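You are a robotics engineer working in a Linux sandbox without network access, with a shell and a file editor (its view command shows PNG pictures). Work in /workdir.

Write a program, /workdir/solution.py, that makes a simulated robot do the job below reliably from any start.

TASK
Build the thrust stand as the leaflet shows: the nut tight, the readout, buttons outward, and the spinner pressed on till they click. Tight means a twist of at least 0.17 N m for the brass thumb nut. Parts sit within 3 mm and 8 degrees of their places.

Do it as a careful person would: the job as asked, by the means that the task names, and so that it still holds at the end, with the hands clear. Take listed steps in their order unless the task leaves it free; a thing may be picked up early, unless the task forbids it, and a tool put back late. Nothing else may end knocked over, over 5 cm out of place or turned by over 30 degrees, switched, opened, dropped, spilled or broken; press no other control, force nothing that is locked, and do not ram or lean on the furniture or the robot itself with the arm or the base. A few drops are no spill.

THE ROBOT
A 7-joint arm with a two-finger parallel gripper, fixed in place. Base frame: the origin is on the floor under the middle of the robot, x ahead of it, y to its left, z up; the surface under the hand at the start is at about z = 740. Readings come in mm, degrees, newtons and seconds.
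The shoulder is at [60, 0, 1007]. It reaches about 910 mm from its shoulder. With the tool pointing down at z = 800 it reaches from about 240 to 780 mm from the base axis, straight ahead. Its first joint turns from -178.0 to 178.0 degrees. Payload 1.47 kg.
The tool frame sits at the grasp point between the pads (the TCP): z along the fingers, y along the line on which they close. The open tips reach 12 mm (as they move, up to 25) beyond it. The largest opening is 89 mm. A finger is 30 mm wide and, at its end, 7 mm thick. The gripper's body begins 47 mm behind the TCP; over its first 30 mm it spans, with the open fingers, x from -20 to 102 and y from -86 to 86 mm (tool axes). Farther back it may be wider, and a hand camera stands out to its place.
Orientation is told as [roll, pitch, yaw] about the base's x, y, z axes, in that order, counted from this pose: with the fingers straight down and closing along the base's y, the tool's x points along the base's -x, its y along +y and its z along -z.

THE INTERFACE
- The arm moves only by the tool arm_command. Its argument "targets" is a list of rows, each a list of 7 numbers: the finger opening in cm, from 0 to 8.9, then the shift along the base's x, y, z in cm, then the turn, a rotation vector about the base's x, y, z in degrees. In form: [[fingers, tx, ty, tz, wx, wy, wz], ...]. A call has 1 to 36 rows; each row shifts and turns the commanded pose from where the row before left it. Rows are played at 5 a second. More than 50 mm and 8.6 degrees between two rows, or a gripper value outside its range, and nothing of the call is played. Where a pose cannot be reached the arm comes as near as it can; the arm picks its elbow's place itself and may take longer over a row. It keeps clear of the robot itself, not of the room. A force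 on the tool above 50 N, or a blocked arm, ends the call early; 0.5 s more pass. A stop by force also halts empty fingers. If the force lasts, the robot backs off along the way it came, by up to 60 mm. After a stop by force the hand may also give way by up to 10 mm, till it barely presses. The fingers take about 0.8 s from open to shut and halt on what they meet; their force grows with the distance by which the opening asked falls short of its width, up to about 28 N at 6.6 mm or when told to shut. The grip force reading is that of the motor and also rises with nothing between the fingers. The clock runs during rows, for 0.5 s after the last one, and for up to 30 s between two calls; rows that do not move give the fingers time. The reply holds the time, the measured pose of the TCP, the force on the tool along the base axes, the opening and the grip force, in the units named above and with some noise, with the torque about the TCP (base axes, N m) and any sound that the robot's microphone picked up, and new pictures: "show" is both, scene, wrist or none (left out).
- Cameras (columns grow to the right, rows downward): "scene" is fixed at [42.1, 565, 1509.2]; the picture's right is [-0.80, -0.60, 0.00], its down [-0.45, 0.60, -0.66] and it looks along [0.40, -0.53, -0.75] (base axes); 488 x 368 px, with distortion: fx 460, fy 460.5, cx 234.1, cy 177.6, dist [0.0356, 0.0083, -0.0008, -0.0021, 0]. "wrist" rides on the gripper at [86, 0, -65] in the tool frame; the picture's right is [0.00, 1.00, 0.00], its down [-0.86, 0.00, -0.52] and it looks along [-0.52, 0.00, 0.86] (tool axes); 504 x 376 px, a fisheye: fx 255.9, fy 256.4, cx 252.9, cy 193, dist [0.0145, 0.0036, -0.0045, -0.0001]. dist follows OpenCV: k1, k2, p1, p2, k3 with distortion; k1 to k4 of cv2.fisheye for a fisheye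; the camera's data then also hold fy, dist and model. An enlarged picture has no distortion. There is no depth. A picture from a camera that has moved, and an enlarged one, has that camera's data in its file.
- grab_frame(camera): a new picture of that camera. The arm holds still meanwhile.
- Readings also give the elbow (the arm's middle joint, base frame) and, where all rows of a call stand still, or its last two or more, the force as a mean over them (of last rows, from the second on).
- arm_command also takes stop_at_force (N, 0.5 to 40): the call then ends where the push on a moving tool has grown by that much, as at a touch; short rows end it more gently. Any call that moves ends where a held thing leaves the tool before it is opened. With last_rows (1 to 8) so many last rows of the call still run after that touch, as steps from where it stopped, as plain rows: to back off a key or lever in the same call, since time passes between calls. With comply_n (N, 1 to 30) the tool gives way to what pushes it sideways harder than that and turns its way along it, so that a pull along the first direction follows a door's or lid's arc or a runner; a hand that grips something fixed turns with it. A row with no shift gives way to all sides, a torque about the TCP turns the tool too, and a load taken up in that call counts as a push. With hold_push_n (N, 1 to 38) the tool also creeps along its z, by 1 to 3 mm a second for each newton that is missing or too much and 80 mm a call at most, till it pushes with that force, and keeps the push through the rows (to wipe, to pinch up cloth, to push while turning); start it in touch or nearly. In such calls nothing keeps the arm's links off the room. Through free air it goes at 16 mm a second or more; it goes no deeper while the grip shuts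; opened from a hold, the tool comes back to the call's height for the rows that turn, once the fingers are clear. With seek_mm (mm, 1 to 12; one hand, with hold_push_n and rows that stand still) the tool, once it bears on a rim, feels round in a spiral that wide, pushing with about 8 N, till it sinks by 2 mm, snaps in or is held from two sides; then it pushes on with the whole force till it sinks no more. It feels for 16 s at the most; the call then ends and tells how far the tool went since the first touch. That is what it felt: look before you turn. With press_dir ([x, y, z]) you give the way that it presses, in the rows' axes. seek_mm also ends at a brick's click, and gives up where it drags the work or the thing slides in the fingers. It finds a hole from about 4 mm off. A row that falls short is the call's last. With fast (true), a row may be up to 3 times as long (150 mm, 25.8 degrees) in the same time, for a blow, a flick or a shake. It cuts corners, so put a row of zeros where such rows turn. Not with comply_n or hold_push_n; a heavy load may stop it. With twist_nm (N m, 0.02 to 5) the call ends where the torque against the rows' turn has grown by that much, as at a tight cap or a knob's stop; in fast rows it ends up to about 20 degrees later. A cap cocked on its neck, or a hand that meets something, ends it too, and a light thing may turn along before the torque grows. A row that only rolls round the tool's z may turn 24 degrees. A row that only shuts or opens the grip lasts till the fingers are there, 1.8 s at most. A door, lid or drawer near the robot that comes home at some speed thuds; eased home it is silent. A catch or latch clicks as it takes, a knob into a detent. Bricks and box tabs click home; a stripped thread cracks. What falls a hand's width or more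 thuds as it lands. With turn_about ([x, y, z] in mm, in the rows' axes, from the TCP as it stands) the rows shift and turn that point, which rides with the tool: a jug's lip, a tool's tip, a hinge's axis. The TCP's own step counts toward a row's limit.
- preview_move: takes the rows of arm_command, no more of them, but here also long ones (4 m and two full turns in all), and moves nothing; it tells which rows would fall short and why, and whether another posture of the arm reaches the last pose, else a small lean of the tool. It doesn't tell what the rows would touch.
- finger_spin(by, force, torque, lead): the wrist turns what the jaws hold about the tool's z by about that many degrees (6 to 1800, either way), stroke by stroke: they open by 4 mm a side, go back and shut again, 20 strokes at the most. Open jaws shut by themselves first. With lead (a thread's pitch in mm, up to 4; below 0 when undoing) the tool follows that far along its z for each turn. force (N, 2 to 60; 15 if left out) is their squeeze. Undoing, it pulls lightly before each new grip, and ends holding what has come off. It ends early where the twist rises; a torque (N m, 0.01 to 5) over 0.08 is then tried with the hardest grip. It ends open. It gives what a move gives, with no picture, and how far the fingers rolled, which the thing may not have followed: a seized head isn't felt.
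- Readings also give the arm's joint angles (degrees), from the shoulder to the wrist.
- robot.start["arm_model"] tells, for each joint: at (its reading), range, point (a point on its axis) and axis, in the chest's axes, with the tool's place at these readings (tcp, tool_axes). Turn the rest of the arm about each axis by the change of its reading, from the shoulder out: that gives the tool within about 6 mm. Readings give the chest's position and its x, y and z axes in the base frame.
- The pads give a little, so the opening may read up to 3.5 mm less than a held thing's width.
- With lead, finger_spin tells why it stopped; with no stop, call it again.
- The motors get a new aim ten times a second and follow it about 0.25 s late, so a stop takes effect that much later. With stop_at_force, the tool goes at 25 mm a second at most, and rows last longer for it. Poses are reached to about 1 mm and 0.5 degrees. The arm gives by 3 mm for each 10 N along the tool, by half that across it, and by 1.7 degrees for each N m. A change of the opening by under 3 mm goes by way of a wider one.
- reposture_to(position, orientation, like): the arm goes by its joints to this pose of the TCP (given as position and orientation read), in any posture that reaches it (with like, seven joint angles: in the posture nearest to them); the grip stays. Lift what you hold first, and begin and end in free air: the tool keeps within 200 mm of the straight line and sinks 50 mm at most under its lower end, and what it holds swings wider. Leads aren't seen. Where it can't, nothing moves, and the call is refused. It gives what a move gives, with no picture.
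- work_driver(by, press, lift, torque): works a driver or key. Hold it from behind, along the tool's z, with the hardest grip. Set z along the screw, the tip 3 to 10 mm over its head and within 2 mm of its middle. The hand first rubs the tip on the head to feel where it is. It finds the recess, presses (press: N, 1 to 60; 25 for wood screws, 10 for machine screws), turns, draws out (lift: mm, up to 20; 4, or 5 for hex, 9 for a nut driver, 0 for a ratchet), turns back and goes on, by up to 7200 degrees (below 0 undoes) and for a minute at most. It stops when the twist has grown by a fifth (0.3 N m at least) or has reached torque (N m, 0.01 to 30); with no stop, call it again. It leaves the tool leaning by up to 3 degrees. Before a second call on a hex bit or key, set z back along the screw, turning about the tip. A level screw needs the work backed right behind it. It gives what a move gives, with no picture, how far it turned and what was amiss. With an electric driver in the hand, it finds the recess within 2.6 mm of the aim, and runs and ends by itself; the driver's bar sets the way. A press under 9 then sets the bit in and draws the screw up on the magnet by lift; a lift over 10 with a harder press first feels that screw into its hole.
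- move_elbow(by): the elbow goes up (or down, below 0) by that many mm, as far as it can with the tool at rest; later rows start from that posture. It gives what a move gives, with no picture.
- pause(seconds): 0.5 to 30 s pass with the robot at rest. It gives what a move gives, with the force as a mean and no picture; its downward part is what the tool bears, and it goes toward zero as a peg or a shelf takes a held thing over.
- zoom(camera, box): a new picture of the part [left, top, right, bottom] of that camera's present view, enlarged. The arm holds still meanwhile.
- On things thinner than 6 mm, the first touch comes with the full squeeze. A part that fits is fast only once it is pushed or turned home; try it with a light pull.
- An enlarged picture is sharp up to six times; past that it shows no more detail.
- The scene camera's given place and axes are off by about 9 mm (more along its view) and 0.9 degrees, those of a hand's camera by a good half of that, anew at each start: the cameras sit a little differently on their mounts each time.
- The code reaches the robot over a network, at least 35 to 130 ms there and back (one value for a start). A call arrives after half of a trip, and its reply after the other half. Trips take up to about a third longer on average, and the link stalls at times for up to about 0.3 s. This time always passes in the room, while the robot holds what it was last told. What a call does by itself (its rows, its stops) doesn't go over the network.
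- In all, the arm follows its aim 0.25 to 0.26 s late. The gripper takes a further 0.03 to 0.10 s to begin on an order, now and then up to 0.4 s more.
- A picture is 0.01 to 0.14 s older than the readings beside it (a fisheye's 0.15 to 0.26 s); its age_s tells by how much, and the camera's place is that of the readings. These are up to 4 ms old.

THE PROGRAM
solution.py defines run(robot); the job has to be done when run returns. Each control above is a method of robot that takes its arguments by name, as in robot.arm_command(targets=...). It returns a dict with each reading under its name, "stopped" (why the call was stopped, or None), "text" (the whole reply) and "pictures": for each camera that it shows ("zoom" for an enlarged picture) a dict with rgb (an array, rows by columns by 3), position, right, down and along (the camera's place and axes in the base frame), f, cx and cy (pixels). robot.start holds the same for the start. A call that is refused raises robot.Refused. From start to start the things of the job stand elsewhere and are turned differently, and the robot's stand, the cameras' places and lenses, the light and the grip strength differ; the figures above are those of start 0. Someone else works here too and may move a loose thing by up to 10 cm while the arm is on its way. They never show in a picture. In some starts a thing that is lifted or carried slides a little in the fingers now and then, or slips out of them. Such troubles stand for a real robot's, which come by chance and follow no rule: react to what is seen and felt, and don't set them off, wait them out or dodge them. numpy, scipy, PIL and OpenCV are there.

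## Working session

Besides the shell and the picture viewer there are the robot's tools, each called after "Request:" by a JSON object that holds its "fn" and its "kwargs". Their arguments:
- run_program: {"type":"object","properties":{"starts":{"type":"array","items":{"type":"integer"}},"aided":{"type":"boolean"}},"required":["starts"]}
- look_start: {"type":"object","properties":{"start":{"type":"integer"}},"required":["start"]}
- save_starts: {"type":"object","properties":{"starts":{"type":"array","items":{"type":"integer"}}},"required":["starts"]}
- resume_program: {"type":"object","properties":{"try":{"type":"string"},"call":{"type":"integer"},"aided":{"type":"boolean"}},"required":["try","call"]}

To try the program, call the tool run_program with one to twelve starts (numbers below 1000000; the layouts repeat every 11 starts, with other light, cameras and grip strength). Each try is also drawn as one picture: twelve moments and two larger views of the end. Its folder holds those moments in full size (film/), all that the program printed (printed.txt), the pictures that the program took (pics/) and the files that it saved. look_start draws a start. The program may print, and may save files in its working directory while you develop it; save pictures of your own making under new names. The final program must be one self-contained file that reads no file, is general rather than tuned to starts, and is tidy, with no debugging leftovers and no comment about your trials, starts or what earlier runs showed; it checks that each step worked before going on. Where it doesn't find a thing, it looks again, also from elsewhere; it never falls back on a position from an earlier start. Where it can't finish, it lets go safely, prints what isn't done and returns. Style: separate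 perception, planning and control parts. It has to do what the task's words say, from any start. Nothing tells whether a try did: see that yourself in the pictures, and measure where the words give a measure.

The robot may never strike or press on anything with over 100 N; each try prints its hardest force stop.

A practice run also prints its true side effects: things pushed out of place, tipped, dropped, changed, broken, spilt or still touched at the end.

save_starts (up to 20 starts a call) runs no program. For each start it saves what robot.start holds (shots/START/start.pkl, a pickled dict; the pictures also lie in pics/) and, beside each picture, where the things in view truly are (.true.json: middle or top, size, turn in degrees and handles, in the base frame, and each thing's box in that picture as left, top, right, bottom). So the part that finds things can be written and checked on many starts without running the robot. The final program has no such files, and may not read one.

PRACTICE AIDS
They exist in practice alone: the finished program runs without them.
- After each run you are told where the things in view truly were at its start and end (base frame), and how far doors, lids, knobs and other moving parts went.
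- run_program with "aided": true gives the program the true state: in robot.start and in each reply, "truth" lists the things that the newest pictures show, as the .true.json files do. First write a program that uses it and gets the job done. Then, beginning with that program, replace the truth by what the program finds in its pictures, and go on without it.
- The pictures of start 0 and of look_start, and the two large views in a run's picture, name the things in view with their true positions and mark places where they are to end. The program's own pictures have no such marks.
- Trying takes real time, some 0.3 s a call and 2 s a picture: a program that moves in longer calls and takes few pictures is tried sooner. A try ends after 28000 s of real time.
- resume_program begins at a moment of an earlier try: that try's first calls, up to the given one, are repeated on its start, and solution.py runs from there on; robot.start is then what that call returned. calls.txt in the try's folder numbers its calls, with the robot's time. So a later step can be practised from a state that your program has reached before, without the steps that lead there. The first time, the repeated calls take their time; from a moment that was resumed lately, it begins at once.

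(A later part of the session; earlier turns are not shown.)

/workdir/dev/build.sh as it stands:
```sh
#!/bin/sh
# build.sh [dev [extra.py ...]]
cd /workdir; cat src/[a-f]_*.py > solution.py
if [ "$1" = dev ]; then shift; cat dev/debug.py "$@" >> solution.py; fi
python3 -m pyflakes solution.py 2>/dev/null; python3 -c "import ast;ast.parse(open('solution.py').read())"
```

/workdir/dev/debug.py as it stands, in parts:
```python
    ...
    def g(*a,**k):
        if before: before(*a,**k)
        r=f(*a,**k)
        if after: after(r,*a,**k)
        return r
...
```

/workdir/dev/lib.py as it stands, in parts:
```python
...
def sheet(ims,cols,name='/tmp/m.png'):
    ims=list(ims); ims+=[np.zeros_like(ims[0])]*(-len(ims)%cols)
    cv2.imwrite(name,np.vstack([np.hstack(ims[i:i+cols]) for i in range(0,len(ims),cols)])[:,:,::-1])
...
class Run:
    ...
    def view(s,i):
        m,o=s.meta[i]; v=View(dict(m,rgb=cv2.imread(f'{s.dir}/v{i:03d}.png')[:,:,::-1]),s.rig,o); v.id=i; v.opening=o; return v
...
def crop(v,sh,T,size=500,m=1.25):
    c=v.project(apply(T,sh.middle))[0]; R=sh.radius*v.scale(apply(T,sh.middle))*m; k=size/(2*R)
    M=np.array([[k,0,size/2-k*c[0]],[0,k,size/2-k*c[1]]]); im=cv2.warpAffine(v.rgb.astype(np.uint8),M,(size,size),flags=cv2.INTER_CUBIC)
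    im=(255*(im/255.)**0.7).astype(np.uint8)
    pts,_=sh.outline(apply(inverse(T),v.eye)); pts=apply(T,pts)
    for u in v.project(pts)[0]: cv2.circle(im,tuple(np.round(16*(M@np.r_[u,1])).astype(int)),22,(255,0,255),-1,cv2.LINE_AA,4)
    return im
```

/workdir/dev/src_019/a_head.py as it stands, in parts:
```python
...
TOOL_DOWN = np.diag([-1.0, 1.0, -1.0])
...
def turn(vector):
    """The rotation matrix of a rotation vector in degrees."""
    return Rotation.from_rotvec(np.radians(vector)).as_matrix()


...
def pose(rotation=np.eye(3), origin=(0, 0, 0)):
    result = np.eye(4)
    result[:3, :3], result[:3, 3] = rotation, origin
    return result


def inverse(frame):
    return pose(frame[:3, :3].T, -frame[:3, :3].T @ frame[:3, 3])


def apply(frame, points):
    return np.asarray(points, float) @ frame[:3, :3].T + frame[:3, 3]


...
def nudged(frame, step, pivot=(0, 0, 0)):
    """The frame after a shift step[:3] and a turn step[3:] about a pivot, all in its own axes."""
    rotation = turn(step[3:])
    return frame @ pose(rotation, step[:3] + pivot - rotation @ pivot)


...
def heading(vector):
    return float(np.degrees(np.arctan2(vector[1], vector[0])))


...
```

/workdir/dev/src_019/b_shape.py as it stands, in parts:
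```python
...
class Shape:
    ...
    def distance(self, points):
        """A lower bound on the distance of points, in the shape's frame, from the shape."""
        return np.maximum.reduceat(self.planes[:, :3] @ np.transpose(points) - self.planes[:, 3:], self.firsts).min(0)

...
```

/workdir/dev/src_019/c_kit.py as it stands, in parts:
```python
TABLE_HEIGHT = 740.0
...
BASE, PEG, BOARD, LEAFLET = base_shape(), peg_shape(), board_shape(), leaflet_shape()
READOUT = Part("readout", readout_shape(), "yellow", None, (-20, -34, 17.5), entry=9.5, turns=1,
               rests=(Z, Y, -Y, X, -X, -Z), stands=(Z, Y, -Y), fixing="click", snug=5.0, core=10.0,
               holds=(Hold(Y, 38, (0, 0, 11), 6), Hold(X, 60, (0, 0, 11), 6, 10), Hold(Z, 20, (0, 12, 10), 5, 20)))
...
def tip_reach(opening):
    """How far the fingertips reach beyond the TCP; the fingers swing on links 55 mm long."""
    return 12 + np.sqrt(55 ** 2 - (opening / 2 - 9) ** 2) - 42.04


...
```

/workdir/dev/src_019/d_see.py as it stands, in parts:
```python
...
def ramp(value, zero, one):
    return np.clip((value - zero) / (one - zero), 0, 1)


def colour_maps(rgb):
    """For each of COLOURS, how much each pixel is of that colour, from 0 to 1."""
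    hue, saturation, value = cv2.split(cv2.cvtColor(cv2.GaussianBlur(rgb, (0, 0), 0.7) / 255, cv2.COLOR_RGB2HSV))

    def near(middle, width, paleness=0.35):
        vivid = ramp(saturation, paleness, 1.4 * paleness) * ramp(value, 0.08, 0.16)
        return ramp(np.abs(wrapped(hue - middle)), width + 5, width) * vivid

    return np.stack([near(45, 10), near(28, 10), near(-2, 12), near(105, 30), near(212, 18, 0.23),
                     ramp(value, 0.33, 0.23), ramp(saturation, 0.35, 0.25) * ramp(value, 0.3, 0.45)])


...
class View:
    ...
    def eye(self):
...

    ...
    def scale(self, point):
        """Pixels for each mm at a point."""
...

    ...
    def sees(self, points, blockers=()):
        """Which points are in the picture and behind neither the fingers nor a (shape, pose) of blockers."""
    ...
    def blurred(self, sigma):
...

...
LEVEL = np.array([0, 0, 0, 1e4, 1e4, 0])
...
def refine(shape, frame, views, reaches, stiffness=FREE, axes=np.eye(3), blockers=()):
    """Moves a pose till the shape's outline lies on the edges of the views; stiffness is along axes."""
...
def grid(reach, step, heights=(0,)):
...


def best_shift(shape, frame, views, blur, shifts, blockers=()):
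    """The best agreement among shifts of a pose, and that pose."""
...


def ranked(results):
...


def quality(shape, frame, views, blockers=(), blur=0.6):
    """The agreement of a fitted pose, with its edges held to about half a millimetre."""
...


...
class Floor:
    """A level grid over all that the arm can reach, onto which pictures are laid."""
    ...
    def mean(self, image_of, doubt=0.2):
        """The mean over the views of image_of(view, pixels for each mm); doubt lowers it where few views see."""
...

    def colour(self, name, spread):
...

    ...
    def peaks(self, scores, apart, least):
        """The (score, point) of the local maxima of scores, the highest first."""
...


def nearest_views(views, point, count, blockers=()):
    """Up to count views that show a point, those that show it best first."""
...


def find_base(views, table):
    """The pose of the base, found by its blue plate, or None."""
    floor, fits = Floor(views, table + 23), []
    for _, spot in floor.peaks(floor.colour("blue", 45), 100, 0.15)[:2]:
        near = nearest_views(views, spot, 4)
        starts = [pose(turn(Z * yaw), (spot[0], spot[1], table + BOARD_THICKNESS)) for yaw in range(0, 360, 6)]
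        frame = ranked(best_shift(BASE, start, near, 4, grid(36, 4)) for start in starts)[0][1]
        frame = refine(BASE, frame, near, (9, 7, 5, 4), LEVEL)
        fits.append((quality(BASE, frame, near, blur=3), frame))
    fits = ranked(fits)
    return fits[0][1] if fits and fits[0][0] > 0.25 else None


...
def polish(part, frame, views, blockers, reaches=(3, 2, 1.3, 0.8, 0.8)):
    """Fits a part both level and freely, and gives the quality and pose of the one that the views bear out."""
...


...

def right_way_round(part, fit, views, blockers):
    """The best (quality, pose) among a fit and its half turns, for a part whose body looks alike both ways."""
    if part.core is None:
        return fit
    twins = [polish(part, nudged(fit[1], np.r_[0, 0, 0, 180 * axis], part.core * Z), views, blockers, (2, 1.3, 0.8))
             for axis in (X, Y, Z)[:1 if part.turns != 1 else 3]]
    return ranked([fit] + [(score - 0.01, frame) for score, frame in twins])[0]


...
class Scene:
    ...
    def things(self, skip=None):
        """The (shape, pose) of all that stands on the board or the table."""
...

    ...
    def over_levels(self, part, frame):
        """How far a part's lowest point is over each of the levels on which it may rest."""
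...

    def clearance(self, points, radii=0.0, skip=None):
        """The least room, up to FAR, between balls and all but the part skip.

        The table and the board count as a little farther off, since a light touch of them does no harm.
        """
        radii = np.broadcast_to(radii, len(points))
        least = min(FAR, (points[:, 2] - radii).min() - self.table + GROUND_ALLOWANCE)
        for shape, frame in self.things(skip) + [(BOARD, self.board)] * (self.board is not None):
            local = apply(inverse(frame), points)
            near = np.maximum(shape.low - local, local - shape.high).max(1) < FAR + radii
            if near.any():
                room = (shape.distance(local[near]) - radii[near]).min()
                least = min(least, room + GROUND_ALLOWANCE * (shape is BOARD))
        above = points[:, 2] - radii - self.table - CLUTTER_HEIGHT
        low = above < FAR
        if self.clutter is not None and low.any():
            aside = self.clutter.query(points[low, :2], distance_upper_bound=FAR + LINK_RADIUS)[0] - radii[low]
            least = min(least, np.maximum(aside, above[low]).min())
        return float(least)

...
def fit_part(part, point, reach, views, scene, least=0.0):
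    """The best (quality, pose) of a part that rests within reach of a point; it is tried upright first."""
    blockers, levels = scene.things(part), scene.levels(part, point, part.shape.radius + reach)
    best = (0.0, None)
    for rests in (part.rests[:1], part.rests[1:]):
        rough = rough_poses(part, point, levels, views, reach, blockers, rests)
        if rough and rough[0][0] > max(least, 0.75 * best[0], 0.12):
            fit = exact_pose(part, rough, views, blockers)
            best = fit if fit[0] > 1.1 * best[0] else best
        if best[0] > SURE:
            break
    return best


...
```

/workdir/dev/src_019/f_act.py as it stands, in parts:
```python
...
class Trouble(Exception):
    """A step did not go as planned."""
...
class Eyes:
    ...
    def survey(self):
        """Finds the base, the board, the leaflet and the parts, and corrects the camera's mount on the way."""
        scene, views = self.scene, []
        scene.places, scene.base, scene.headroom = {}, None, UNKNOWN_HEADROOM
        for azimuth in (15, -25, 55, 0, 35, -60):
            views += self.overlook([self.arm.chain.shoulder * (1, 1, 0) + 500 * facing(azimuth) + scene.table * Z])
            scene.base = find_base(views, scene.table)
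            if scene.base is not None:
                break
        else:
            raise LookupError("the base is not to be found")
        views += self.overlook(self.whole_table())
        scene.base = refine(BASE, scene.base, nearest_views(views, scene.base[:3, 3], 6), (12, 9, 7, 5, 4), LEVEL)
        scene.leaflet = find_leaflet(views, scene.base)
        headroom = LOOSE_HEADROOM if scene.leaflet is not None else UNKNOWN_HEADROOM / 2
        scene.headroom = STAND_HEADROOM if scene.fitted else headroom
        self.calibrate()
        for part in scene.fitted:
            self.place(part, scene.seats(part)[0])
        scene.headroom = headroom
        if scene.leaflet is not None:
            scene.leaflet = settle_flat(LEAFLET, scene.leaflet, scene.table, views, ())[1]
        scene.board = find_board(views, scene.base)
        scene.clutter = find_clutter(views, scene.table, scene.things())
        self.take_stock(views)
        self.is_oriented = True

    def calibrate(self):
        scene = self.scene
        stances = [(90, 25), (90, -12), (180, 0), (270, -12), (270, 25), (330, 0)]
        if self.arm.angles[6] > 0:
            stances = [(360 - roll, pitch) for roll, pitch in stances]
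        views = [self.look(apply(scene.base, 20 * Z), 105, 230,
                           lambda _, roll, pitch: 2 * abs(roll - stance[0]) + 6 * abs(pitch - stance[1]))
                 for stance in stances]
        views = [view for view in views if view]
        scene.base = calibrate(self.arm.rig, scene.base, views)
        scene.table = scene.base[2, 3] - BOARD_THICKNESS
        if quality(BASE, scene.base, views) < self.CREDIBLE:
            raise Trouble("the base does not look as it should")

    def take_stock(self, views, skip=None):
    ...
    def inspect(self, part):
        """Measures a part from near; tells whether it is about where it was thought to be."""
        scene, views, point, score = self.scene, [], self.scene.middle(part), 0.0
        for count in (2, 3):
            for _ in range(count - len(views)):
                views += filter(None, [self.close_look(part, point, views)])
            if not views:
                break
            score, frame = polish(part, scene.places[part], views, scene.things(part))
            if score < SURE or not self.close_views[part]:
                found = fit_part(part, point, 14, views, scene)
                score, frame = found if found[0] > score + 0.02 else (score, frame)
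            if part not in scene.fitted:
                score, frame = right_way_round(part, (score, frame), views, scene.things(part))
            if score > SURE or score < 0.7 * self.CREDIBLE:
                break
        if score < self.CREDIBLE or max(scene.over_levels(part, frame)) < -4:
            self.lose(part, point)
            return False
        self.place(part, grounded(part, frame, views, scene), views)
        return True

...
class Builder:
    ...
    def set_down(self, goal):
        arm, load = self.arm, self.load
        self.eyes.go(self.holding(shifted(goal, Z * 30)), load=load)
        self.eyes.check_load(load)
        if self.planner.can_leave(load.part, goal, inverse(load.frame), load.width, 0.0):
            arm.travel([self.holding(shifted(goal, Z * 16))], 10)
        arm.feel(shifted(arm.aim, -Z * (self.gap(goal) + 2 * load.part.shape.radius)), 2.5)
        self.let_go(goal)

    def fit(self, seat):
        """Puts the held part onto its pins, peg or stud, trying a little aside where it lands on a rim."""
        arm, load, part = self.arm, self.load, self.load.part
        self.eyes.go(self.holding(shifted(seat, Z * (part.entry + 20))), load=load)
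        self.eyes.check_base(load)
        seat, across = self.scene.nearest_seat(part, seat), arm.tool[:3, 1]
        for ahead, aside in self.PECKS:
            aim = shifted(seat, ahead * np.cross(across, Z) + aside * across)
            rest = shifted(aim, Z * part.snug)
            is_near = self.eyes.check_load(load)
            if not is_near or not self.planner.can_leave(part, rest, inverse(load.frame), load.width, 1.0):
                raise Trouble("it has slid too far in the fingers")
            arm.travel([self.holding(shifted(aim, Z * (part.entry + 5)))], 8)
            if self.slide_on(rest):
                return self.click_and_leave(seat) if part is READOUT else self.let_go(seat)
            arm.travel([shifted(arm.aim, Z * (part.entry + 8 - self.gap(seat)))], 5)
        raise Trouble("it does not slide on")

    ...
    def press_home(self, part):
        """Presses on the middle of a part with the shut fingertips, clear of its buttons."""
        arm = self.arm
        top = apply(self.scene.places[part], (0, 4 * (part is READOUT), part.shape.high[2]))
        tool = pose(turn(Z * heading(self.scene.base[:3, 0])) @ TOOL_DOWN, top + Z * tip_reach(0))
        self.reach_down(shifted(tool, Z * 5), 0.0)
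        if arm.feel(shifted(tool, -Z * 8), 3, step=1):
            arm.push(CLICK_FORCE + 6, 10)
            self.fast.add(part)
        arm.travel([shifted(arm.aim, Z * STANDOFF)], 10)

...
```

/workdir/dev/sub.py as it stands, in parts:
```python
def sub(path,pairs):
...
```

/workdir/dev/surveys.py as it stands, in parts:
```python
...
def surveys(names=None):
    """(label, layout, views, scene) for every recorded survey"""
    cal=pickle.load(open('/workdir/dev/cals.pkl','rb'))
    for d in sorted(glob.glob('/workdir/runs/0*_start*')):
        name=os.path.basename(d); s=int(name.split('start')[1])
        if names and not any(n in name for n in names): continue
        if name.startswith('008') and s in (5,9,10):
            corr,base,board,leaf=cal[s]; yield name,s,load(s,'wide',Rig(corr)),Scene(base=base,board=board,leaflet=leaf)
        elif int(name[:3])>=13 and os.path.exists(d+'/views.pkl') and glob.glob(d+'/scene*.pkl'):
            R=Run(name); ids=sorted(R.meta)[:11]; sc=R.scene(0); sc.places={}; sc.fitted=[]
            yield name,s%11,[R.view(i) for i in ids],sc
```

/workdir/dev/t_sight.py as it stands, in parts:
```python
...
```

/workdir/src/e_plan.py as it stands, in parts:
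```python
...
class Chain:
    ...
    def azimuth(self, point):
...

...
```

```bash
cd /workdir; python3 - <<'E'
exec(open('dev/sub.py').read())
sub('src/d_see.py',[
('ramp(saturation, 0.35, 0.25) * ramp(value, 0.3, 0.45)])','ramp(saturation, 0.35, 0.25) * ramp(value, 0.15, 0.24)])'),
('''    """The pose of the base, found by its blue plate, or None."""
    floor, fits = Floor(views, table + 23), []
    for _, spot in floor.peaks(floor.colour("blue", 45), 100, 0.15)[:2]:
''','''    """The pose of the base, found by its blue plate in a view that shows all of it, or None."""
    floor, fits = Floor(views, table + 23), []
    for _, spot in floor.peaks(floor.colour("blue", 45), 100, 0.2)[:2]:
'''),
('''        fits.append((quality(BASE, frame, near, blur=3), frame))
    fits = ranked(fits)
    return fits[0][1] if fits and fits[0][0] > 0.25 else None
''','''        if any(view.sees(apply(frame, BASE.points)).mean() > 0.85 for view in near):
            fits.append((quality(BASE, frame, near, blur=3), frame))
    fits = ranked(fits)
    return fits[0][1] if fits and fits[0][0] > 0.25 else None
'''),
('''def right_way_round(part, fit, views, blockers):
    """The best (quality, pose) among a fit and its half turns, for a part whose body looks alike both ways."""
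    if part.core is None:
        return fit
    twins = [polish(part, nudged(fit[1], np.r_[0, 0, 0, 180 * axis], part.core * Z), views, blockers, (2, 1.3, 0.8))
             for axis in (X, Y, Z)[:1 if part.turns != 1 else 3]]
    return ranked([fit] + [(score - 0.01, frame) for score, frame in twins])[0]
''','''def right_way_round(part, fit, views, scene):
    """The best (quality, pose) among a fit and its half turns, for a part whose body looks alike both ways."""
    fits = [fit]
    for axis in () if part.core is None else (X, Y, Z) if part.turns == 1 else (X,):
        twin = nudged(fit[1], np.r_[0, 0, 0, 180 * axis], part.core * Z)
        score, frame = polish(part, twin, views, scene.things(part), (2, 1.3, 0.8))
        fits.append((score - 0.02, frame))
    return ranked((score * (not scene.is_sunk(part, frame)), frame) for score, frame in fits)[0]
'''),
('''    def clearance(self, points, radii=0.0, skip=None):
''','''    def is_sunk(self, part, frame):
        """Whether a pose has a part deep in the ground or in what has been built."""
        built = [(other.shape, self.places[other]) for other in self.fitted if other is not part]
        depths = [shape.distance(apply(inverse(place) @ frame, part.shape.points)).min()
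                  for shape, place in built + [(BASE, self.base)]]
        return min(*depths, max(self.over_levels(part, frame))) < -5

    def clearance(self, points, radii=0.0, skip=None):
'''),
('''            best = fit if fit[0] > 1.1 * best[0] else best
''','''            fit = right_way_round(part, fit, views, scene) if scene.is_sunk(part, fit[1]) else fit
            best = fit if fit[0] > 1.1 * best[0] else best
'''),
])
sub('src/f_act.py',[
('''        if quality(BASE, scene.base, views) < self.CREDIBLE:
''','''        if quality(BASE, scene.base, views) < self.CREDIBLE:
            self.arm.rig.correction, scene.table = pose(), TABLE_HEIGHT
'''),
('right_way_round(part, (score, frame), views, scene.things(part))','right_way_round(part, (score, frame), views, scene)'),
('if score < self.CREDIBLE or max(scene.over_levels(part, frame)) < -4:','if score < self.CREDIBLE:'),
('load.width, 1.0):','load.width, 0.0):'),
('''        tool = pose(turn(Z * heading(self.scene.base[:3, 0])) @ TOOL_DOWN, top + Z * tip_reach(0))
''','''        yaw = heading(self.scene.base[:3, 0]) if part is READOUT else arm.chain.azimuth(top) - 180
        tool = pose(turn(Z * yaw) @ TOOL_DOWN, top + Z * tip_reach(0))
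'''),
])
E
cat > dev/t_base.py <<'E'
exec(open('/workdir/dev/surveys.py').read())
cv2.setNumThreads(1)
for name,s,views,scene in surveys(sys.argv[1:]):
    views[0].rig.correction=np.eye(4); line=name
    for v in views[:1]+views[3:4]+views[7:8]:
        floor=Floor([v],763); line+=' ||'
        for sc,spot in floor.peaks(floor.colour("blue",45),100,0.12)[:2]:
            starts = [pose(turn(Z * yaw), (spot[0], spot[1], 748)) for yaw in range(0, 360, 6)]
            frame = ranked(best_shift(BASE, start, [v], 4, grid(36, 4)) for start in starts)[0][1]
            f2 = refine(BASE, frame, [v], (9, 7, 5, 4), LEVEL)
            line+=f' [b{sc:.2f} q{quality(BASE,f2,[v],blur=3):.2f} v{v.sees(apply(f2,BASE.points)).mean():.2f} d{np.linalg.norm((f2-scene.base)[:3,3]):.0f}]'
    near=nearest_views(views,scene.base[:3,3],6); b=refine(BASE,scene.base,near,(12,9,7,5,4),LEVEL)
    print(line,'multi %.2f'%quality(BASE,b,near,blur=3),flush=True)
E
OMP_NUM_THREADS=1 python3 dev/t_base.py 013 015 016 018 019
```

```text
013_start0 || [b0.50 q0.64 v1.00 d8] || [b0.49 q0.66 v1.00 d8] || [b0.59 q0.19 v0.15 d77] multi 0.71
015_start1 || [b0.53 q0.60 v1.00 d5] || [b0.50 q0.67 v1.00 d4] || [b0.49 q0.24 v0.15 d94] multi 0.64
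015_start2 || [b0.49 q0.66 v1.00 d16] [b0.14 q0.34 v0.23 d298] || [b0.47 q0.66 v1.00 d14] || [b0.53 q0.33 v0.88 d13] multi 0.50
015_start3 || [b0.51 q0.67 v1.00 d3] || [b0.49 q0.66 v1.00 d2] || [b0.52 q0.66 v0.89 d3] multi 0.73
015_start4 || [b0.52 q0.65 v1.00 d10] || [b0.47 q0.65 v1.00 d10] || [b0.34 q0.65 v0.83 d11] [b0.15 q0.23 v0.63 d302] multi 0.70
016_start1 || [b0.53 q0.61 v1.00 d5] || [b0.50 q0.66 v1.00 d4] || [b0.48 q0.11 v0.48 d26] multi 0.66
016_start2 || [b0.50 q0.64 v1.00 d13] [b0.14 q0.13 v0.83 d265] || [b0.50 q0.65 v1.00 d16] || [b0.58 q0.18 v0.50 d52] multi 0.66
016_start6 || [b0.52 q0.66 v1.00 d10] || [b0.52 q0.62 v1.00 d8] || [b0.53 q0.64 v0.85 d7] [b0.15 q0.27 v0.68 d331] multi 0.70
016_start7 || [b0.36 q0.60 v1.00 d10] || [b0.40 q0.60 v1.00 d11] || [b0.46 q0.67 v0.88 d11] multi 0.68
018_start0 || [b0.51 q0.65 v1.00 d8] || [b0.49 q0.65 v1.00 d8] || [b0.60 q0.18 v0.15 d79] multi 0.69
018_start2 || [b0.50 q0.64 v1.00 d13] [b0.13 q0.14 v0.82 d265] || [b0.50 q0.65 v1.00 d16] || [b0.58 q0.13 v0.30 d31] multi 0.67
018_start4 || [b0.52 q0.65 v1.00 d11] || [b0.47 q0.64 v1.00 d9] || [b0.34 q0.63 v0.83 d10] [b0.15 q0.27 v0.64 d307] multi 0.70
018_start8 || [b0.41 q0.42 v1.00 d9] || [b0.42 q0.58 v1.00 d3] || [b0.48 q0.64 v0.88 d3] multi 0.65
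019_start10 || [b0.51 q0.61 v1.00 d2] || [b0.48 q0.66 v1.00 d2] || [b0.58 q0.12 v0.57 d46] multi 0.69
019_start3 || [b0.51 q0.65 v1.00 d3] || [b0.49 q0.65 v1.00 d3] || [b0.52 q0.66 v0.89 d3] multi 0.73
019_start5 || [b0.51 q0.51 v1.00 d13] [b0.21 q0.24 v0.31 d302] || [b0.49 q0.59 v1.00 d12] || [b0.52 q0.12 v0.40 d33] multi 0.67
019_start9 || [b0.48 q0.36 v1.00 d4] [b0.16 q0.40 v0.20 d297] || [b0.45 q0.60 v0.53 d4] || [b0.29 q0.20 v0.97 d286] multi 0.60
```

```bash
cd /workdir; python3 - <<'E'
exec(open('dev/sub.py').read())
sub('src/f_act.py',[
('''        scene.base = refine(BASE, scene.base, nearest_views(views, scene.base[:3, 3], 6), (12, 9, 7, 5, 4), LEVEL)
''','''        near = nearest_views(views, scene.base[:3, 3], 6)
        scene.base = refine(BASE, scene.base, near, (12, 9, 7, 5, 4), LEVEL)
        if quality(BASE, scene.base, near, blur=3) < 0.75 * self.CREDIBLE:
            raise Trouble("what was taken for the base does not look like it")
''')])
sub('dev/surveys.py',[('''R=Run(name); ids=sorted(R.meta)[:11]; sc=R.scene(0);''','''R=Run(name); ids=sorted(R.meta); ids=ids[ids.index(217):][:11] if name=='019_start9' else ids[:11]; sc=R.scene(0);''')])
E
(OMP_NUM_THREADS=1 python3 dev/t_sight.py 019 018 > /tmp/a.txt 2>&1 &  OMP_NUM_THREADS=1 python3 dev/t_sight.py 016 015 > /tmp/b.txt 2>&1; wait); cat /tmp/a.txt /tmp/b.txt
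```

```text
018_start0 | prop 0.60 8  2s| post 0.68 3  1s| modu 0.65 1  2s| moto 0.50 2  3s| nut 0.60 1  1s| cell 0.52 4  22s| cap 0.58 1  1s 33.6
018_start2 | prop 0.68 1  3s| post 0.64 2 LY 3s| modu 0.59 2  2s| moto 0.48 1  3s| nut 0.68 1  0s| cell 0.55 1  19s| cap 0.44 4  6s 36.2
018_start4 | prop 0.73 1  2s| post 0.62 1  1s| modu 0.78 1  2s| moto 0.53 2  2s| nut 0.72 1  0s| cell 0.61 1  2s| cap 0.54 1  5s 15.6
018_start8 | prop 0.71 1  2s| post 0.63 2  1s| modu 0.58 2 LY 6s| moto 0.47 2  3s| nut 0.67 1  0s| cell 0.59 2  3s| cap 0.62 2 LY 1s 16.9
019_start10 | prop 0.70 1  2s| post 0.63 2  1s| modu 0.66 1  2s| moto 0.49 1  3s| nut 0.63 1  1s| cell 0.60 2  2s| cap 0.40 5  9s 21.1
019_start3 | prop 0.69 2  3s| post 0.52 3  2s| modu 0.66 2  2s| moto 0.39 2  3s| nut 0.69 1  0s| cell 0.48 2  21s| cap 0.61 3  1s 33.2
019_start5 | prop 0.68 1  2s| post 0.66 2  1s| modu 0.64 2  3s| moto 0.47 2  2s| nut 0.65 1  0s| cell 0.49 2  17s| cap 0.64 1  1s 27.1
019_start9 | prop 0.47 3  5s| post 0.36 2  1s| modu 0.36 5  12s| moto 0.42 2  3s| nut 0.47 2  1s| cell 0.36 1  27s| cap 0.30 0  7s 56.3
015_start1 | prop 0.70 1  2s| post 0.58 2  1s| modu 0.61 2  2s| moto 0.46 1  3s| nut 0.64 2  0s| cell 0.51 2  20s| cap 0.11 280!!! LY 9s 38.7
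015_start2 | prop 0.74 1  2s| post 0.66 2 LY 3s| modu 0.59 2  2s| moto 0.48 1  2s| nut 0.69 2  0s| cell 0.48 2  16s| cap 0.41 3  7s 32.9
015_start3 | prop 0.73 2  2s| post 0.54 2  2s| modu 0.69 1  2s| moto 0.46 2  3s| nut 0.70 1  0s| cell 0.53 2  18s| cap 0.68 3  1s 28.9
015_start4 | prop 0.72 1  2s| post 0.62 2  1s| modu 0.74 1  2s| moto 0.50 1  3s| nut 0.69 2  0s| cell 0.61 2  2s| cap 0.55 1  1s 13.4
016_start1 | prop 0.65 1  2s| post 0.52 4  2s| modu 0.54 3 LY 10s| moto 0.46 2  4s| nut 0.59 2  0s| cell 0.47 4  20s| cap 0.40 3  6s 44.8
016_start2 | prop 0.62 3  2s| post 0.63 2 LY 3s| modu 0.55 2  2s| moto 0.43 1  3s| nut 0.71 1  0s| cell 0.53 1  22s| cap 0.49 2  4s 38.2
016_start6 | prop 0.67 2  2s| post 0.65 1  1s| modu 0.60 2 LY 6s| moto 0.46 1  4s| nut 0.57 1  1s| cell 0.47 2  20s| cap 0.62 2  1s 34.9
016_start7 | prop 0.64 1  2s| post 0.60 2  1s| modu 0.61 0  2s| moto 0.46 2  3s| nut 0.55 2  0s| cell 0.54 9 LY 21s| cap 0.43 4  7s 36.1
```

```bash
cd /workdir; cat > /tmp/t1.py <<'E'
exec(open('/workdir/dev/surveys.py').read())
ims=[]
for name,s,views,scene in surveys(['013','015','016','018','019']):
    v=views[3]; g=v.rgb.mean(2); 
    dx=cv2.Sobel(v.blurred(1.0),cv2.CV_32F,1,0,scale=1/8); sl=np.linalg.norm(dx,axis=2)
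    print(name,'f %.0f'%v.f,'mean %.0f p95 %.0f'%(g.mean(),np.percentile(g,95)),'slope p50 %.2f p90 %.1f p99 %.1f'%tuple(np.percentile(sl,[50,90,99])), 'base q',np.array([quality(BASE,scene.base,[v]) for v in nearest_views(views,scene.base[:3,3],4)]), [round(v.scale(scene.base[:3,3]),2) for v in nearest_views(views,scene.base[:3,3],4)])
    if name in('019_start9','019_start3'):
        near=nearest_views(views,scene.base[:3,3],3); ims+=[crop(v,BASE,scene.base,450,1.0) for v in near]
sheet(ims,3)
E
OMP_NUM_THREADS=1 python3 /tmp/t1.py
```

```text
013_start0 f 379 mean 114 p95 234 slope p50 0.63 p90 7.9 p99 45.5 base q [0.6  0.56 0.61 0.49] [0.97, 0.96, 0.93, 0.92]
015_start1 f 379 mean 108 p95 212 slope p50 0.63 p90 6.4 p99 33.9 base q [0.55 0.56 0.59 0.52] [0.98, 0.95, 0.92, 0.92]
015_start2 f 383 mean 105 p95 212 slope p50 0.63 p90 7.1 p99 33.4 base q [0.6  0.57 0.6  0.6 ] [0.96, 0.92, 0.92, 0.91]
015_start3 f 384 mean 107 p95 220 slope p50 0.64 p90 6.6 p99 34.1 base q [0.59 0.56 0.63 0.55] [0.96, 0.94, 0.93, 0.91]
015_start4 f 383 mean 107 p95 208 slope p50 0.67 p90 6.3 p99 37.2 base q [0.59 0.59 0.6  0.54] [0.97, 0.93, 0.92, 0.92]
016_start1 f 383 mean 99 p95 194 slope p50 0.59 p90 5.9 p99 31.3 base q [0.49 0.54 0.5  0.51] [0.97, 0.95, 0.92, 0.91]
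016_start2 f 384 mean 116 p95 217 slope p50 0.61 p90 5.3 p99 33.3 base q [0.59 0.6  0.6  0.56] [0.93, 0.93, 0.92, 0.92]
016_start6 f 383 mean 103 p95 202 slope p50 0.57 p90 4.8 p99 27.4 base q [0.51 0.53 0.46 0.52] [0.95, 0.94, 0.94, 0.94]
016_start7 f 379 mean 119 p95 218 slope p50 0.60 p90 6.4 p99 29.8 base q [0.58 0.56 0.51 0.56] [0.95, 0.93, 0.93, 0.92]
018_start0 f 380 mean 108 p95 222 slope p50 0.60 p90 7.4 p99 43.2 base q [0.57 0.55 0.58 0.46] [0.97, 0.96, 0.94, 0.92]
018_start2 f 384 mean 116 p95 217 slope p50 0.62 p90 5.3 p99 33.2 base q [0.62 0.58 0.59 0.61] [0.94, 0.93, 0.93, 0.92]
018_start4 f 384 mean 103 p95 200 slope p50 0.65 p90 6.2 p99 35.6 base q [0.59 0.6  0.63 0.55] [0.97, 0.94, 0.94, 0.93]
018_start8 f 379 mean 89 p95 184 slope p50 0.52 p90 6.3 p99 32.5 base q [0.62 0.52 0.58 0.52] [0.96, 0.94, 0.92, 0.91]
019_start10 f 383 mean 106 p95 213 slope p50 0.58 p90 7.8 p99 42.2 base q [0.64 0.66 0.62 0.62] [0.95, 0.95, 0.9, 0.89]
019_start3 f 383 mean 111 p95 228 slope p50 0.66 p90 6.8 p99 35.3 base q [0.58 0.48 0.54 0.47] [0.96, 0.94, 0.93, 0.91]
019_start5 f 378 mean 95 p95 197 slope p50 0.58 p90 7.2 p99 36.5 base q [0.52 0.56 0.58 0.57] [0.97, 0.93, 0.92, 0.92]
019_start9 f 404 mean 92 p95 187 slope p50 0.53 p90 6.5 p99 30.9 base q [0.49 0.36 0.49 0.23] [0.97, 0.96, 0.92, 0.91]
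```

View /tmp/m.png

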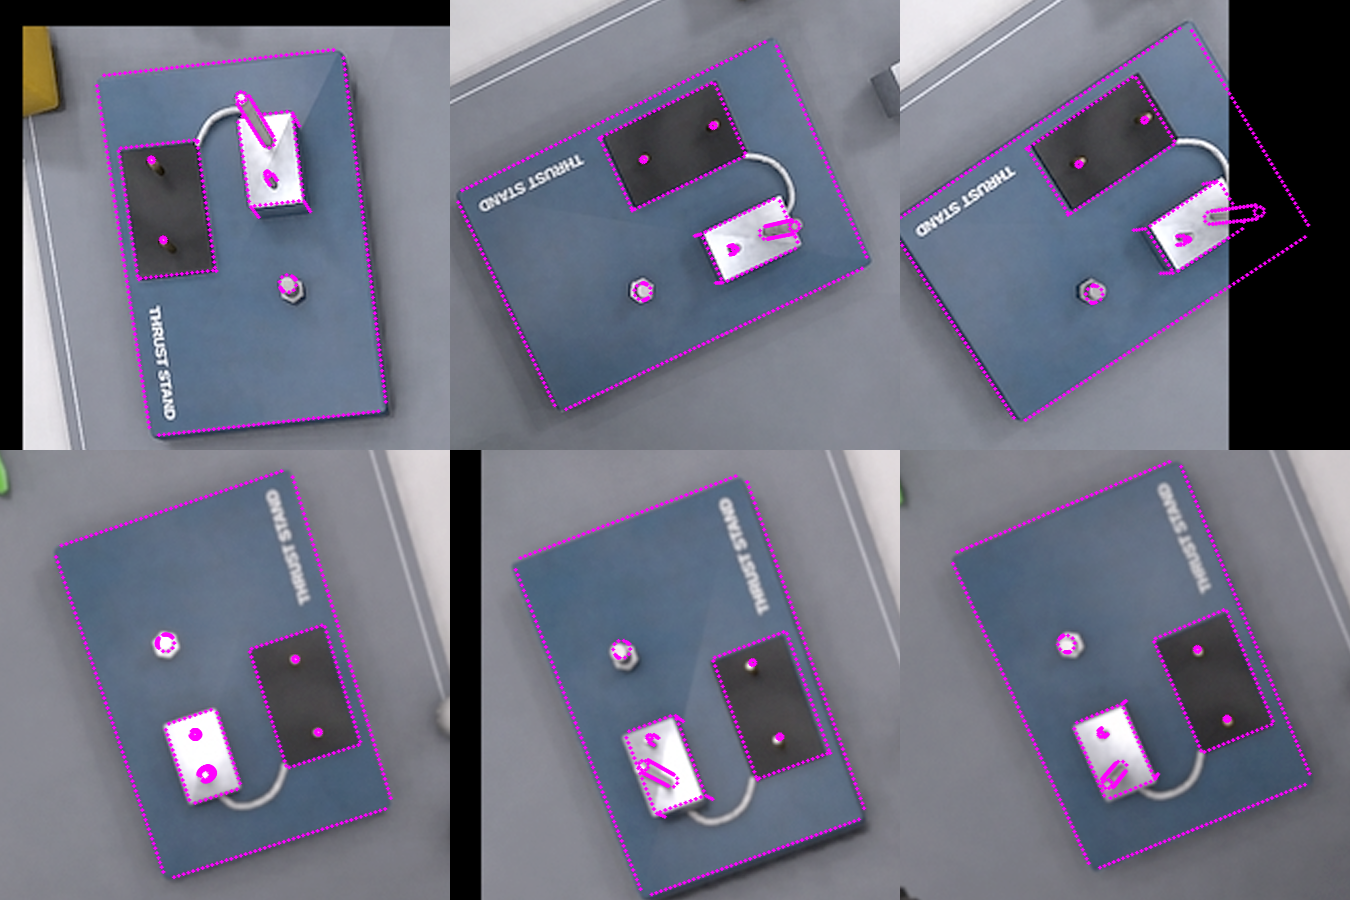

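```bash
cd /workdir
sh dev/build.sh dev dev/drops.py; rm -rf dev/src_020; cp -r src dev/src_020
```

```text
(no output)
```

Request:
{"fn": "run_program", "kwargs": {"starts": [11,15,19,16]}}

```text
start 11: the program ran to its end; ended at 1766 s after 817 calls; force stops 0; side effects: none; picture: runs/020_start11/film.png
truly, at the start (base frame, mm): thrust stand base middle [450.0, 139.0, 778.0], turned -89.0 degrees; load cell middle [329.0, 239.0, 761.0], turned -110.0 degrees; motor post middle [348.0, 49.0, 783.0], turned 127.0 degrees; test motor middle [356.0, 126.0, 776.0], turned -88.0 degrees; green test propeller middle [542.0, -40.0, 757.0], turned -74.0 degrees; brass thumb nut middle [347.0, 376.0, 755.0], turned -140.0 degrees; spinner cap middle [480.0, -99.0, 760.0], turned 123.0 degrees; readout module middle [568.0, 170.0, 758.0], turned -97.0 degrees; grey work board middle [480.0, 139.0, 749.0], turned -89.0 degrees
truly, at the end (base frame, mm): thrust stand base middle [450.0, 139.0, 778.0], turned -89.0 degrees; load cell middle [472.0, 147.0, 791.0], turned -89.0 degrees; motor post middle [473.0, 115.0, 831.0], turned -179.0 degrees; test motor middle [473.0, 116.0, 884.0], turned -179.0 degrees; green test propeller middle [473.0, 116.0, 899.0], turned -86.0 degrees; brass thumb nut middle [472.0, 179.0, 803.0], turned -120.0 degrees; spinner cap middle [457.0, 76.0, 776.0], turned 47.0 degrees; readout module middle [416.0, 159.0, 776.0], turned -90.0 degrees; grey work board middle [480.0, 139.0, 749.0], turned -89.0 degrees; thrust stand leaflet middle [763.0, 102.0, 873.0], turned -93.0 degrees
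readout: TEST DROP
thumb nut: TEST DROP
propeller: TEST DROP
spinner: TEST DROP
spinner: there is no way to take it
spinner: there is no way to take it
spinner: there is no way to take it
spinner: there is no way to take it
spinner: there is no way to take it
spinner: there is no way to take it
spinner: there is no way to take it
spinner: there is no way to take it
spinner: there is no way to take it
spinner: there is no way to take it
spinner: there is no way to take it
spinner: there is no way to take it
spinner: there is no way to take it
spinner: there is no way to take it
spinner: there is no way to take it
spinner: there is no way to take it
spinner: there is no way to take it
Stopped: the spinner would not go on.
Not done: spinner

start 15: the program ran to its end; ended at 2243 s after 1086 calls; force stops 0; side effects: none; picture: runs/020_start15/film.png
truly, at the start (base frame, mm): thrust stand base middle [483.0, 261.0, 778.0], turned -91.0 degrees; load cell middle [580.0, 489.0, 763.0], turned -70.0 degrees; motor post middle [467.0, 444.0, 783.0], turned 2.0 degrees; test motor middle [387.0, 421.0, 776.0], turned 35.0 degrees; green test propeller middle [568.0, 79.0, 757.0], turned -76.0 degrees; brass thumb nut middle [650.0, 401.0, 755.0], turned -27.0 degrees; spinner cap middle [474.0, 371.0, 760.0], turned 4.0 degrees; readout module middle [448.0, 537.0, 756.0], turned 58.0 degrees
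truly, at the end (base frame, mm): thrust stand base middle [483.0, 261.0, 778.0], turned -92.0 degrees; load cell middle [505.0, 268.0, 791.0], turned -92.0 degrees; motor post middle [504.0, 236.0, 831.0], turned -2.0 degrees; test motor middle [504.0, 236.0, 884.0], turned -5.0 degrees; green test propeller middle [553.0, 177.0, 753.0], turned -86.0 degrees; brass thumb nut middle [506.0, 300.0, 803.0], turned -67.0 degrees; spinner cap middle [474.0, 371.0, 760.0], turned 4.0 degrees; readout module middle [449.0, 282.0, 776.0], turned -92.0 degrees; grey work board middle [513.0, 260.0, 749.0], turned -91.0 degrees; thrust stand leaflet middle [812.0, 337.0, 873.0], turned -88.0 degrees
readout: it is no longer where it was
readout: TEST DROP
load cell: TEST DROP
thumb nut: TEST DROP
motor post: TEST DROP
motor: TEST DROP
propeller: TEST DROP
Stopped: the propeller would not go on.
Not done: propeller, spinner

start 19: the program ran to its end; ended at 2146 s after 1107 calls; force stops 0; side effects: none; picture: runs/020_start19/film.png
truly, at the start (base frame, mm): thrust stand base middle [440.0, 135.0, 778.0], turned -90.0 degrees; load cell middle [349.0, 332.0, 763.0], turned 77.0 degrees; motor post middle [634.0, 205.0, 775.0], turned -171.0 degrees; test motor middle [332.0, 204.0, 776.0], turned -54.0 degrees; green test propeller middle [530.0, -45.0, 757.0], turned -75.0 degrees; brass thumb nut middle [565.0, 367.0, 755.0], turned -17.0 degrees; spinner cap middle [446.0, -18.0, 760.0], turned 103.0 degrees; readout module middle [372.0, 429.0, 750.0], turned -137.0 degrees; grey work board middle [470.0, 135.0, 749.0], turned -90.0 degrees; thrust stand leaflet middle [792.0, 83.0, 873.0], turned -82.0 degrees
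truly, at the end (base frame, mm): thrust stand base middle [439.0, 135.0, 778.0], turned -90.0 degrees; load cell middle [461.0, 143.0, 791.0], turned -89.0 degrees; motor post middle [462.0, 111.0, 831.0], turned 1.0 degrees; test motor middle [462.0, 112.0, 884.0], turned -179.0 degrees; green test propeller middle [467.0, 27.0, 754.0], turned 149.0 degrees; brass thumb nut middle [461.0, 175.0, 803.0], turned 129.0 degrees; spinner cap middle [446.0, -18.0, 760.0], turned 103.0 degrees; readout module middle [405.0, 155.0, 776.0], turned -89.0 degrees; grey work board middle [470.0, 135.0, 749.0], turned -90.0 degrees; thrust stand leaflet middle [792.0, 83.0, 873.0], turned -82.0 degrees; folded orange t-shirt middle [453.0, -315.0, 771.0], turned -89.0 degrees; folded orange t-shirt middle [462.0, -322.0, 750.0], turned -91.0 degrees
readout: TEST DROP
load cell: TEST DROP
thumb nut: TEST DROP
motor post: TEST DROP
propeller: TEST DROP
Stopped: the propeller would not go on.
Not done: propeller, spinner

start 16: the program ran to its end; ended at 1240 s after 670 calls; force stops 0; side effects: none; picture: runs/020_start16/film.png
truly, at the start (base frame, mm): thrust stand base middle [488.0, 134.0, 778.0], turned -91.0 degrees; load cell middle [433.0, 329.0, 763.0], turned 59.0 degrees; motor post middle [505.0, 247.0, 783.0], turned -140.0 degrees; test motor middle [593.0, -163.0, 768.0], turned -92.0 degrees; green test propeller middle [574.0, -48.0, 757.0], turned -76.0 degrees; brass thumb nut middle [560.0, 324.0, 755.0], turned -110.0 degrees; spinner cap middle [400.0, 229.0, 760.0], turned -36.0 degrees; readout module middle [569.0, 252.0, 758.0], turned 176.0 degrees; grey work board middle [518.0, 133.0, 749.0], turned -91.0 degrees
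truly, at the end (base frame, mm): thrust stand base middle [488.0, 134.0, 778.0], turned -91.0 degrees; load cell middle [511.0, 141.0, 791.0], turned -91.0 degrees; motor post middle [510.0, 109.0, 831.0], turned 89.0 degrees; test motor middle [510.0, 109.0, 884.0], turned -2.0 degrees; green test propeller middle [510.0, 109.0, 899.0], turned -90.0 degrees; brass thumb nut middle [511.0, 174.0, 803.0], turned -83.0 degrees; spinner cap middle [510.0, 109.0, 917.0], turned -8.0 degrees; readout module middle [455.0, 155.0, 776.0], turned -91.0 degrees; grey work board middle [518.0, 133.0, 749.0], turned -91.0 degrees; thrust stand leaflet middle [832.0, 98.0, 873.0], turned -97.0 degrees
readout: TEST DROP
motor post: TEST DROP
motor: it is no longer where it was
propeller: TEST DROP
The thrust stand is built.
```

```bash
cd /workdir; ls runs | tail -5; for s in 15 19; do echo == $s; n=$(grep -n "move propeller" runs/020_start$s/log.txt | head -1 | cut -d: -f1); sed -n "$n,\$p" runs/020_start$s/log.txt | sed 's/  */ /g' | cut -c1-150 | grep -v "feel False\|overlook" | head -42; done
```

```text
019_start9
020_start11
020_start15
020_start16
020_start19
== 15
[1874 1280 #630] move propeller FIT 14.8 32.8 tilt 0 0 at [ 0. 0. 27.]
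[1886 1290 #634] confirm True [568.3 77.7 751.8 0. -0. 103.1] [0.65 0.62 0.72]
[1893 1295 #636] shut 14.8 27.9 [-0.6, 0.3, -0.3] [ 2. 25. 6. 118. -4. 38. 89.]
[1904 1302 #638] note thud [13.9, 6.9, 13.7, 110.7, -2.0, 62.5, 119.2] 28.5 [508.2, 227.8, 956.8]
[1906 1303 #639] shut 0.2 22.5 [-0.6, -0.7, -0.4] [ 14. 7. 14. 111. -2. 62. 120.]
[1906 1303 #639] TROUBLE TEST DROP go fit
[1925 1318 #649] inspect motor [503.9 234.7 855.6 0. 0. -3.3] [0.59 0.67] [645, 649] [0.2 0.05 0. 0.73]
[1947 1329 #657] inspect propeller FAILED [503.8 234.6 893. -0. -0. 88.1] 0.04 [653, 657]
[1975 1349 #669] sight propeller 0.74 [552.8 177.3 748.4 0. 0. 92.1] 661
[1999 1364 #677] inspect propeller [553.8 177.3 748. 0. 0. 92. ] [0.75 0.66] [673, 677] 
[2000 1364 #677] move NONE
[2000 1364 #677] RAKE propeller
[2072 1409 #695] inspect propeller [554.2 176.9 748. -0. -0. 94.6] [0.62 0.75 0.58] [687, 691, 695] 
[2073 1409 #695] move NONE
[2073 1409 #695] RAKE propeller
[2124 1446 #709] inspect propeller FAILED [547.3 216.3 748. -0. -0. 94.6] 0.21 [705, 709]
[2153 1467 #722] sight spinner 0.51 [475.7 377.6 753.6 27.9 1.2 3.4] 714
[2155 1467 #722] sight propeller 0.7 [554.6 178.7 750.4 0. -0. 91.1] 714
[2176 1484 #730] inspect propeller [554.2 177.2 748. 0. 0. 90.9] [0.69 0.51] [726, 730] 
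[2177 1484 #730] move NONE
[2177 1484 #730] RAKE propeller
[2217 1512 #744] inspect propeller FAILED [574.2 211.8 748. 0. 0. 90.9] 0.11 [740, 744]
[2244 1533 #757] sight propeller 0.72 [553.9 179.2 747.9 0. -0. 95.6] 749
[2263 1548 #765] inspect propeller [554.1 178. 748. 0. -0. 95.3] [0.53 0.69] [761, 765] 
[2264 1548 #765] move NONE
[2264 1548 #765] RAKE propeller
[2308 1579 #779] inspect propeller [554.2 176.8 748. 0. -0. 94. ] [0.66 0.53] [775, 779] 
[2310 1579 #779] move NONE
[2310 1579 #779] RAKE propeller
[2354 1611 #793] inspect propeller [553.2 175.9 748. 0. -0. 92.8] [0.64 0.6 ] [789, 793] 
[2355 1611 #793] move NONE
[2355 1611 #793] RAKE propeller
[2373 1628 #798] feel True F [0.2, 0.1, 2.0] w 0.0 
[2421 1655 #812] inspect propeller FAILED [573.2 210.6 748. 0. -0. 92.8] 0.2 [803, 807, 812]
[2452 1679 #825] sight propeller 0.75 [553.4 177.9 748.7 -0. -0. 95.5] 817
[2473 1695 #833] inspect propeller [553.7 177.6 748. 0. 0. 95.2] [0.5 0.68] [829, 833] 
[2474 1695 #833] move NONE
[2474 1695 #833] RAKE propeller
[2521 1726 #847] inspect propeller [554. 176.7 748. 0. -0. 93.7] [0.63 0.55] [843, 847] 
[2522 1726 #847] move NONE
[2522 1726 #847] RAKE propeller
[2596 1773 #866] inspect propeller [553.6 176.5 748. -0. -0. 93.9] [0.64 0.55 0.74] [857, 861, 866] 
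== 19
[1257 887 #440] move propeller FIT 14.8 32.8 tilt 0 0 at [ 0. 0. 27.]
[1269 898 #444] confirm True [530.9 -45.1 751.3 0. 0. 105.1] [0.69 0.63 0.72]
[1275 904 #446] shut 14.9 28.2 [-0.4, 0.0, -0.6] [ 18. 20. -23. 128. 14. 35. -120.]
[1286 910 #448] note thud [31.9, -9.3, -16.9, 127.9, -3.2, 61.1, -74.4] 29.0 [466.6, 103.2, 959.5]
[1287 911 #449] shut 0.2 22.0 [-0.7, -0.1, 0.6] [ 32. -9. -17. 128. -3. 61. -75.]
[1287 911 #449] TROUBLE TEST DROP go fit
[1304 925 #459] inspect motor [463.2 111.9 855.7 -0. -0. -89. ] [0.72 0.61] [455, 459] [0.69 0.39 0. 0.25]
[1322 936 #467] inspect propeller FAILED [463.1 112. 893.1 0. 0. 90.5] 0.05 [463, 467]
[1348 954 #480] sight propeller 0.73 [471.2 35. 748.8 0. -0. 10.3] 472
[1367 969 #488] inspect propeller [470.5 35. 747.9 -0. -0. 10.3] [0.74 0.53] [484, 488] 
[1368 969 #488] move NONE
[1368 969 #488] RAKE propeller
[1406 997 #502] inspect propeller [471.3 34.5 747.9 0. -0. 6.5] [0.62 0.62] [498, 502] 
[1407 997 #502] move NONE
[1407 997 #502] RAKE propeller
[1429 1015 #508] feel True F [-0.5, 0.2, 0.2] w 0.0 
[1449 1027 #517] inspect propeller [471.8 33.9 747.9 0. -0. 0.8] [0.65 0.65] [513, 517] 
[1450 1027 #517] move NONE
[1450 1027 #517] RAKE propeller
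[1497 1059 #531] inspect propeller FAILED [431.8 33.9 747.9 0. -0. 0.8] 0.19 [527, 531]
[1535 1086 #550] sight propeller 0.73 [470.8 34.8 748. 0. 0. -4.8] 536
[1556 1102 #558] inspect propeller [470.8 34.4 747.9 0. 0. -4.9] [0.66 0.67] [554, 558] 
[1557 1102 #558] move NONE
[1557 1102 #558] RAKE propeller
[1624 1146 #576] inspect propeller FAILED [430.8 34.4 747.9 0. 0. -4.9] 0.11 [568, 572, 576]
[1664 1176 #594] sight propeller 0.74 [470.2 34.3 747.7 -0. -0. 173. ] 581
[1686 1192 #602] inspect propeller [470.5 34.3 747.9 -0. 0. 172.9] [0.69 0.6 ] [598, 602] 
[1687 1192 #602] move NONE
[1687 1192 #602] RAKE propeller
[1732 1223 #616] inspect propeller FAILED [430.5 34.3 747.9 -0. 0. 172.9] 0.25 [612, 616]
[1767 1247 #633] sight propeller 0.74 [470. 33.6 747. 0. 0. 172. ] 621
[1788 1262 #641] inspect propeller [469.6 34. 747.9 -0. -0. 171.9] [0.69 0.67] [637, 641] 
[1789 1262 #641] move NONE
[1789 1262 #641] RAKE propeller
[1840 1293 #655] inspect propeller FAILED [429.6 34. 747.9 -0. -0. 171.9] 0.16 [651, 655]
[1879 1320 #672] sight propeller 0.74 [470.4 33.8 747.1 0. -0. 172.9] 660
[1902 1337 #680] inspect propeller [469.7 34.1 747.9 -0. -0. 172.7] [0.74 0.66] [676, 680] 
[1903 1337 #680] move NONE
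[1903 1337 #680] RAKE propeller
[1954 1368 #694] inspect propeller FAILED [429.7 34.1 747.9 -0. -0. 172.7] 0.18 [690, 694]
[1962 1378 #696] twisted [ 52.1 -20.2 -38.3 110.3 -12.3 86. -8.4]
[1964 1379 #697] REPOSTURE [ 5. -14.8 0. 110.4 0.1 84.6 -0.2]
```

```bash
cd /workdir; n=$(grep -n "move spinner" runs/020_start11/log.txt | head -1 | cut -d: -f1); sed -n "$n,\$p" runs/020_start11/log.txt | sed 's/  */ /g' | cut -c1-150 | head -24
```

```text
[1332 899 #458] move spinner FIT 20 38.0 tilt 0 0 at [ 0. 0. 27.]
[1345 911 #462] confirm True [479. -98. 747.5 -0. -0. 0.8] [0.71 0.71 0.72]
[1348 915 #463] feel False err [-1.89 2.46 -0.41] F [-0.2, 0.7, 0.3] w 37.8 
[1351 916 #464] shut 19.7 28.1 [-0.7, 0.2, 0.0] [ -25. 13. 11. 138. -5. 30. -100.]
[1362 923 #466] note thud [-15.7, -7.3, 30.6, 125.2, 4.1, 61.3, -18.1] 33.5 [475.7, 118.9, 958.5]
[1363 925 #467] shut 0.0 22.5 [0.2, -0.2, -0.2] [-16. -8. 31. 126. 4. 61. -18.]
[1363 925 #467] TROUBLE TEST DROP go fit
[1381 939 #477] inspect propeller [472. 116.3 893.5 0. 0. 94. ] [0.56 0.6 ] [473, 477] [0.15 0.34 0. 3.39]
[1413 960 #489] inspect spinner FAILED [472. 116.4 903.7 0. 0. -59.4] 0.16 [481, 485, 489]
[1413 960 #489] overlook 4
[1440 979 #502] sight spinner 0.4 [456. 77.1 763.6 0. 0. 0.3] 494
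[1460 995 #511] inspect spinner [456.4 77. 762.7 -0. -0. 0.4] [0.64 0.78] [506, 511] 
[1475 995 #511] move NONE
[1475 995 #511] RAKE spinner
[1478 995 #511] TROUBLE there is no way to take it g bring
[1508 1026 #520] inspect propeller [472.1 116.5 893.6 0. -0. 94. ] [0.61 0.67] [516, 520] [0.1 0.44 0. 3.38]
[1527 1038 #529] inspect spinner [456. 77. 762.7 -0. 0. 0.3] [0.7 0.7] [524, 529] 
[1542 1038 #529] move NONE
[1542 1038 #529] RAKE spinner
[1545 1038 #529] TROUBLE there is no way to take it g bring
[1575 1070 #538] inspect propeller [472. 116.6 893.7 0. -0. 94. ] [0.61 0.66] [534, 538] [0.19 0.51 0. 3.37]
[1593 1082 #547] inspect spinner [456.4 77.2 762.7 0. 0. 0.1] [0.62 0.75] [542, 547] 
[1609 1082 #547] move NONE
[1609 1082 #547] RAKE spinner
```

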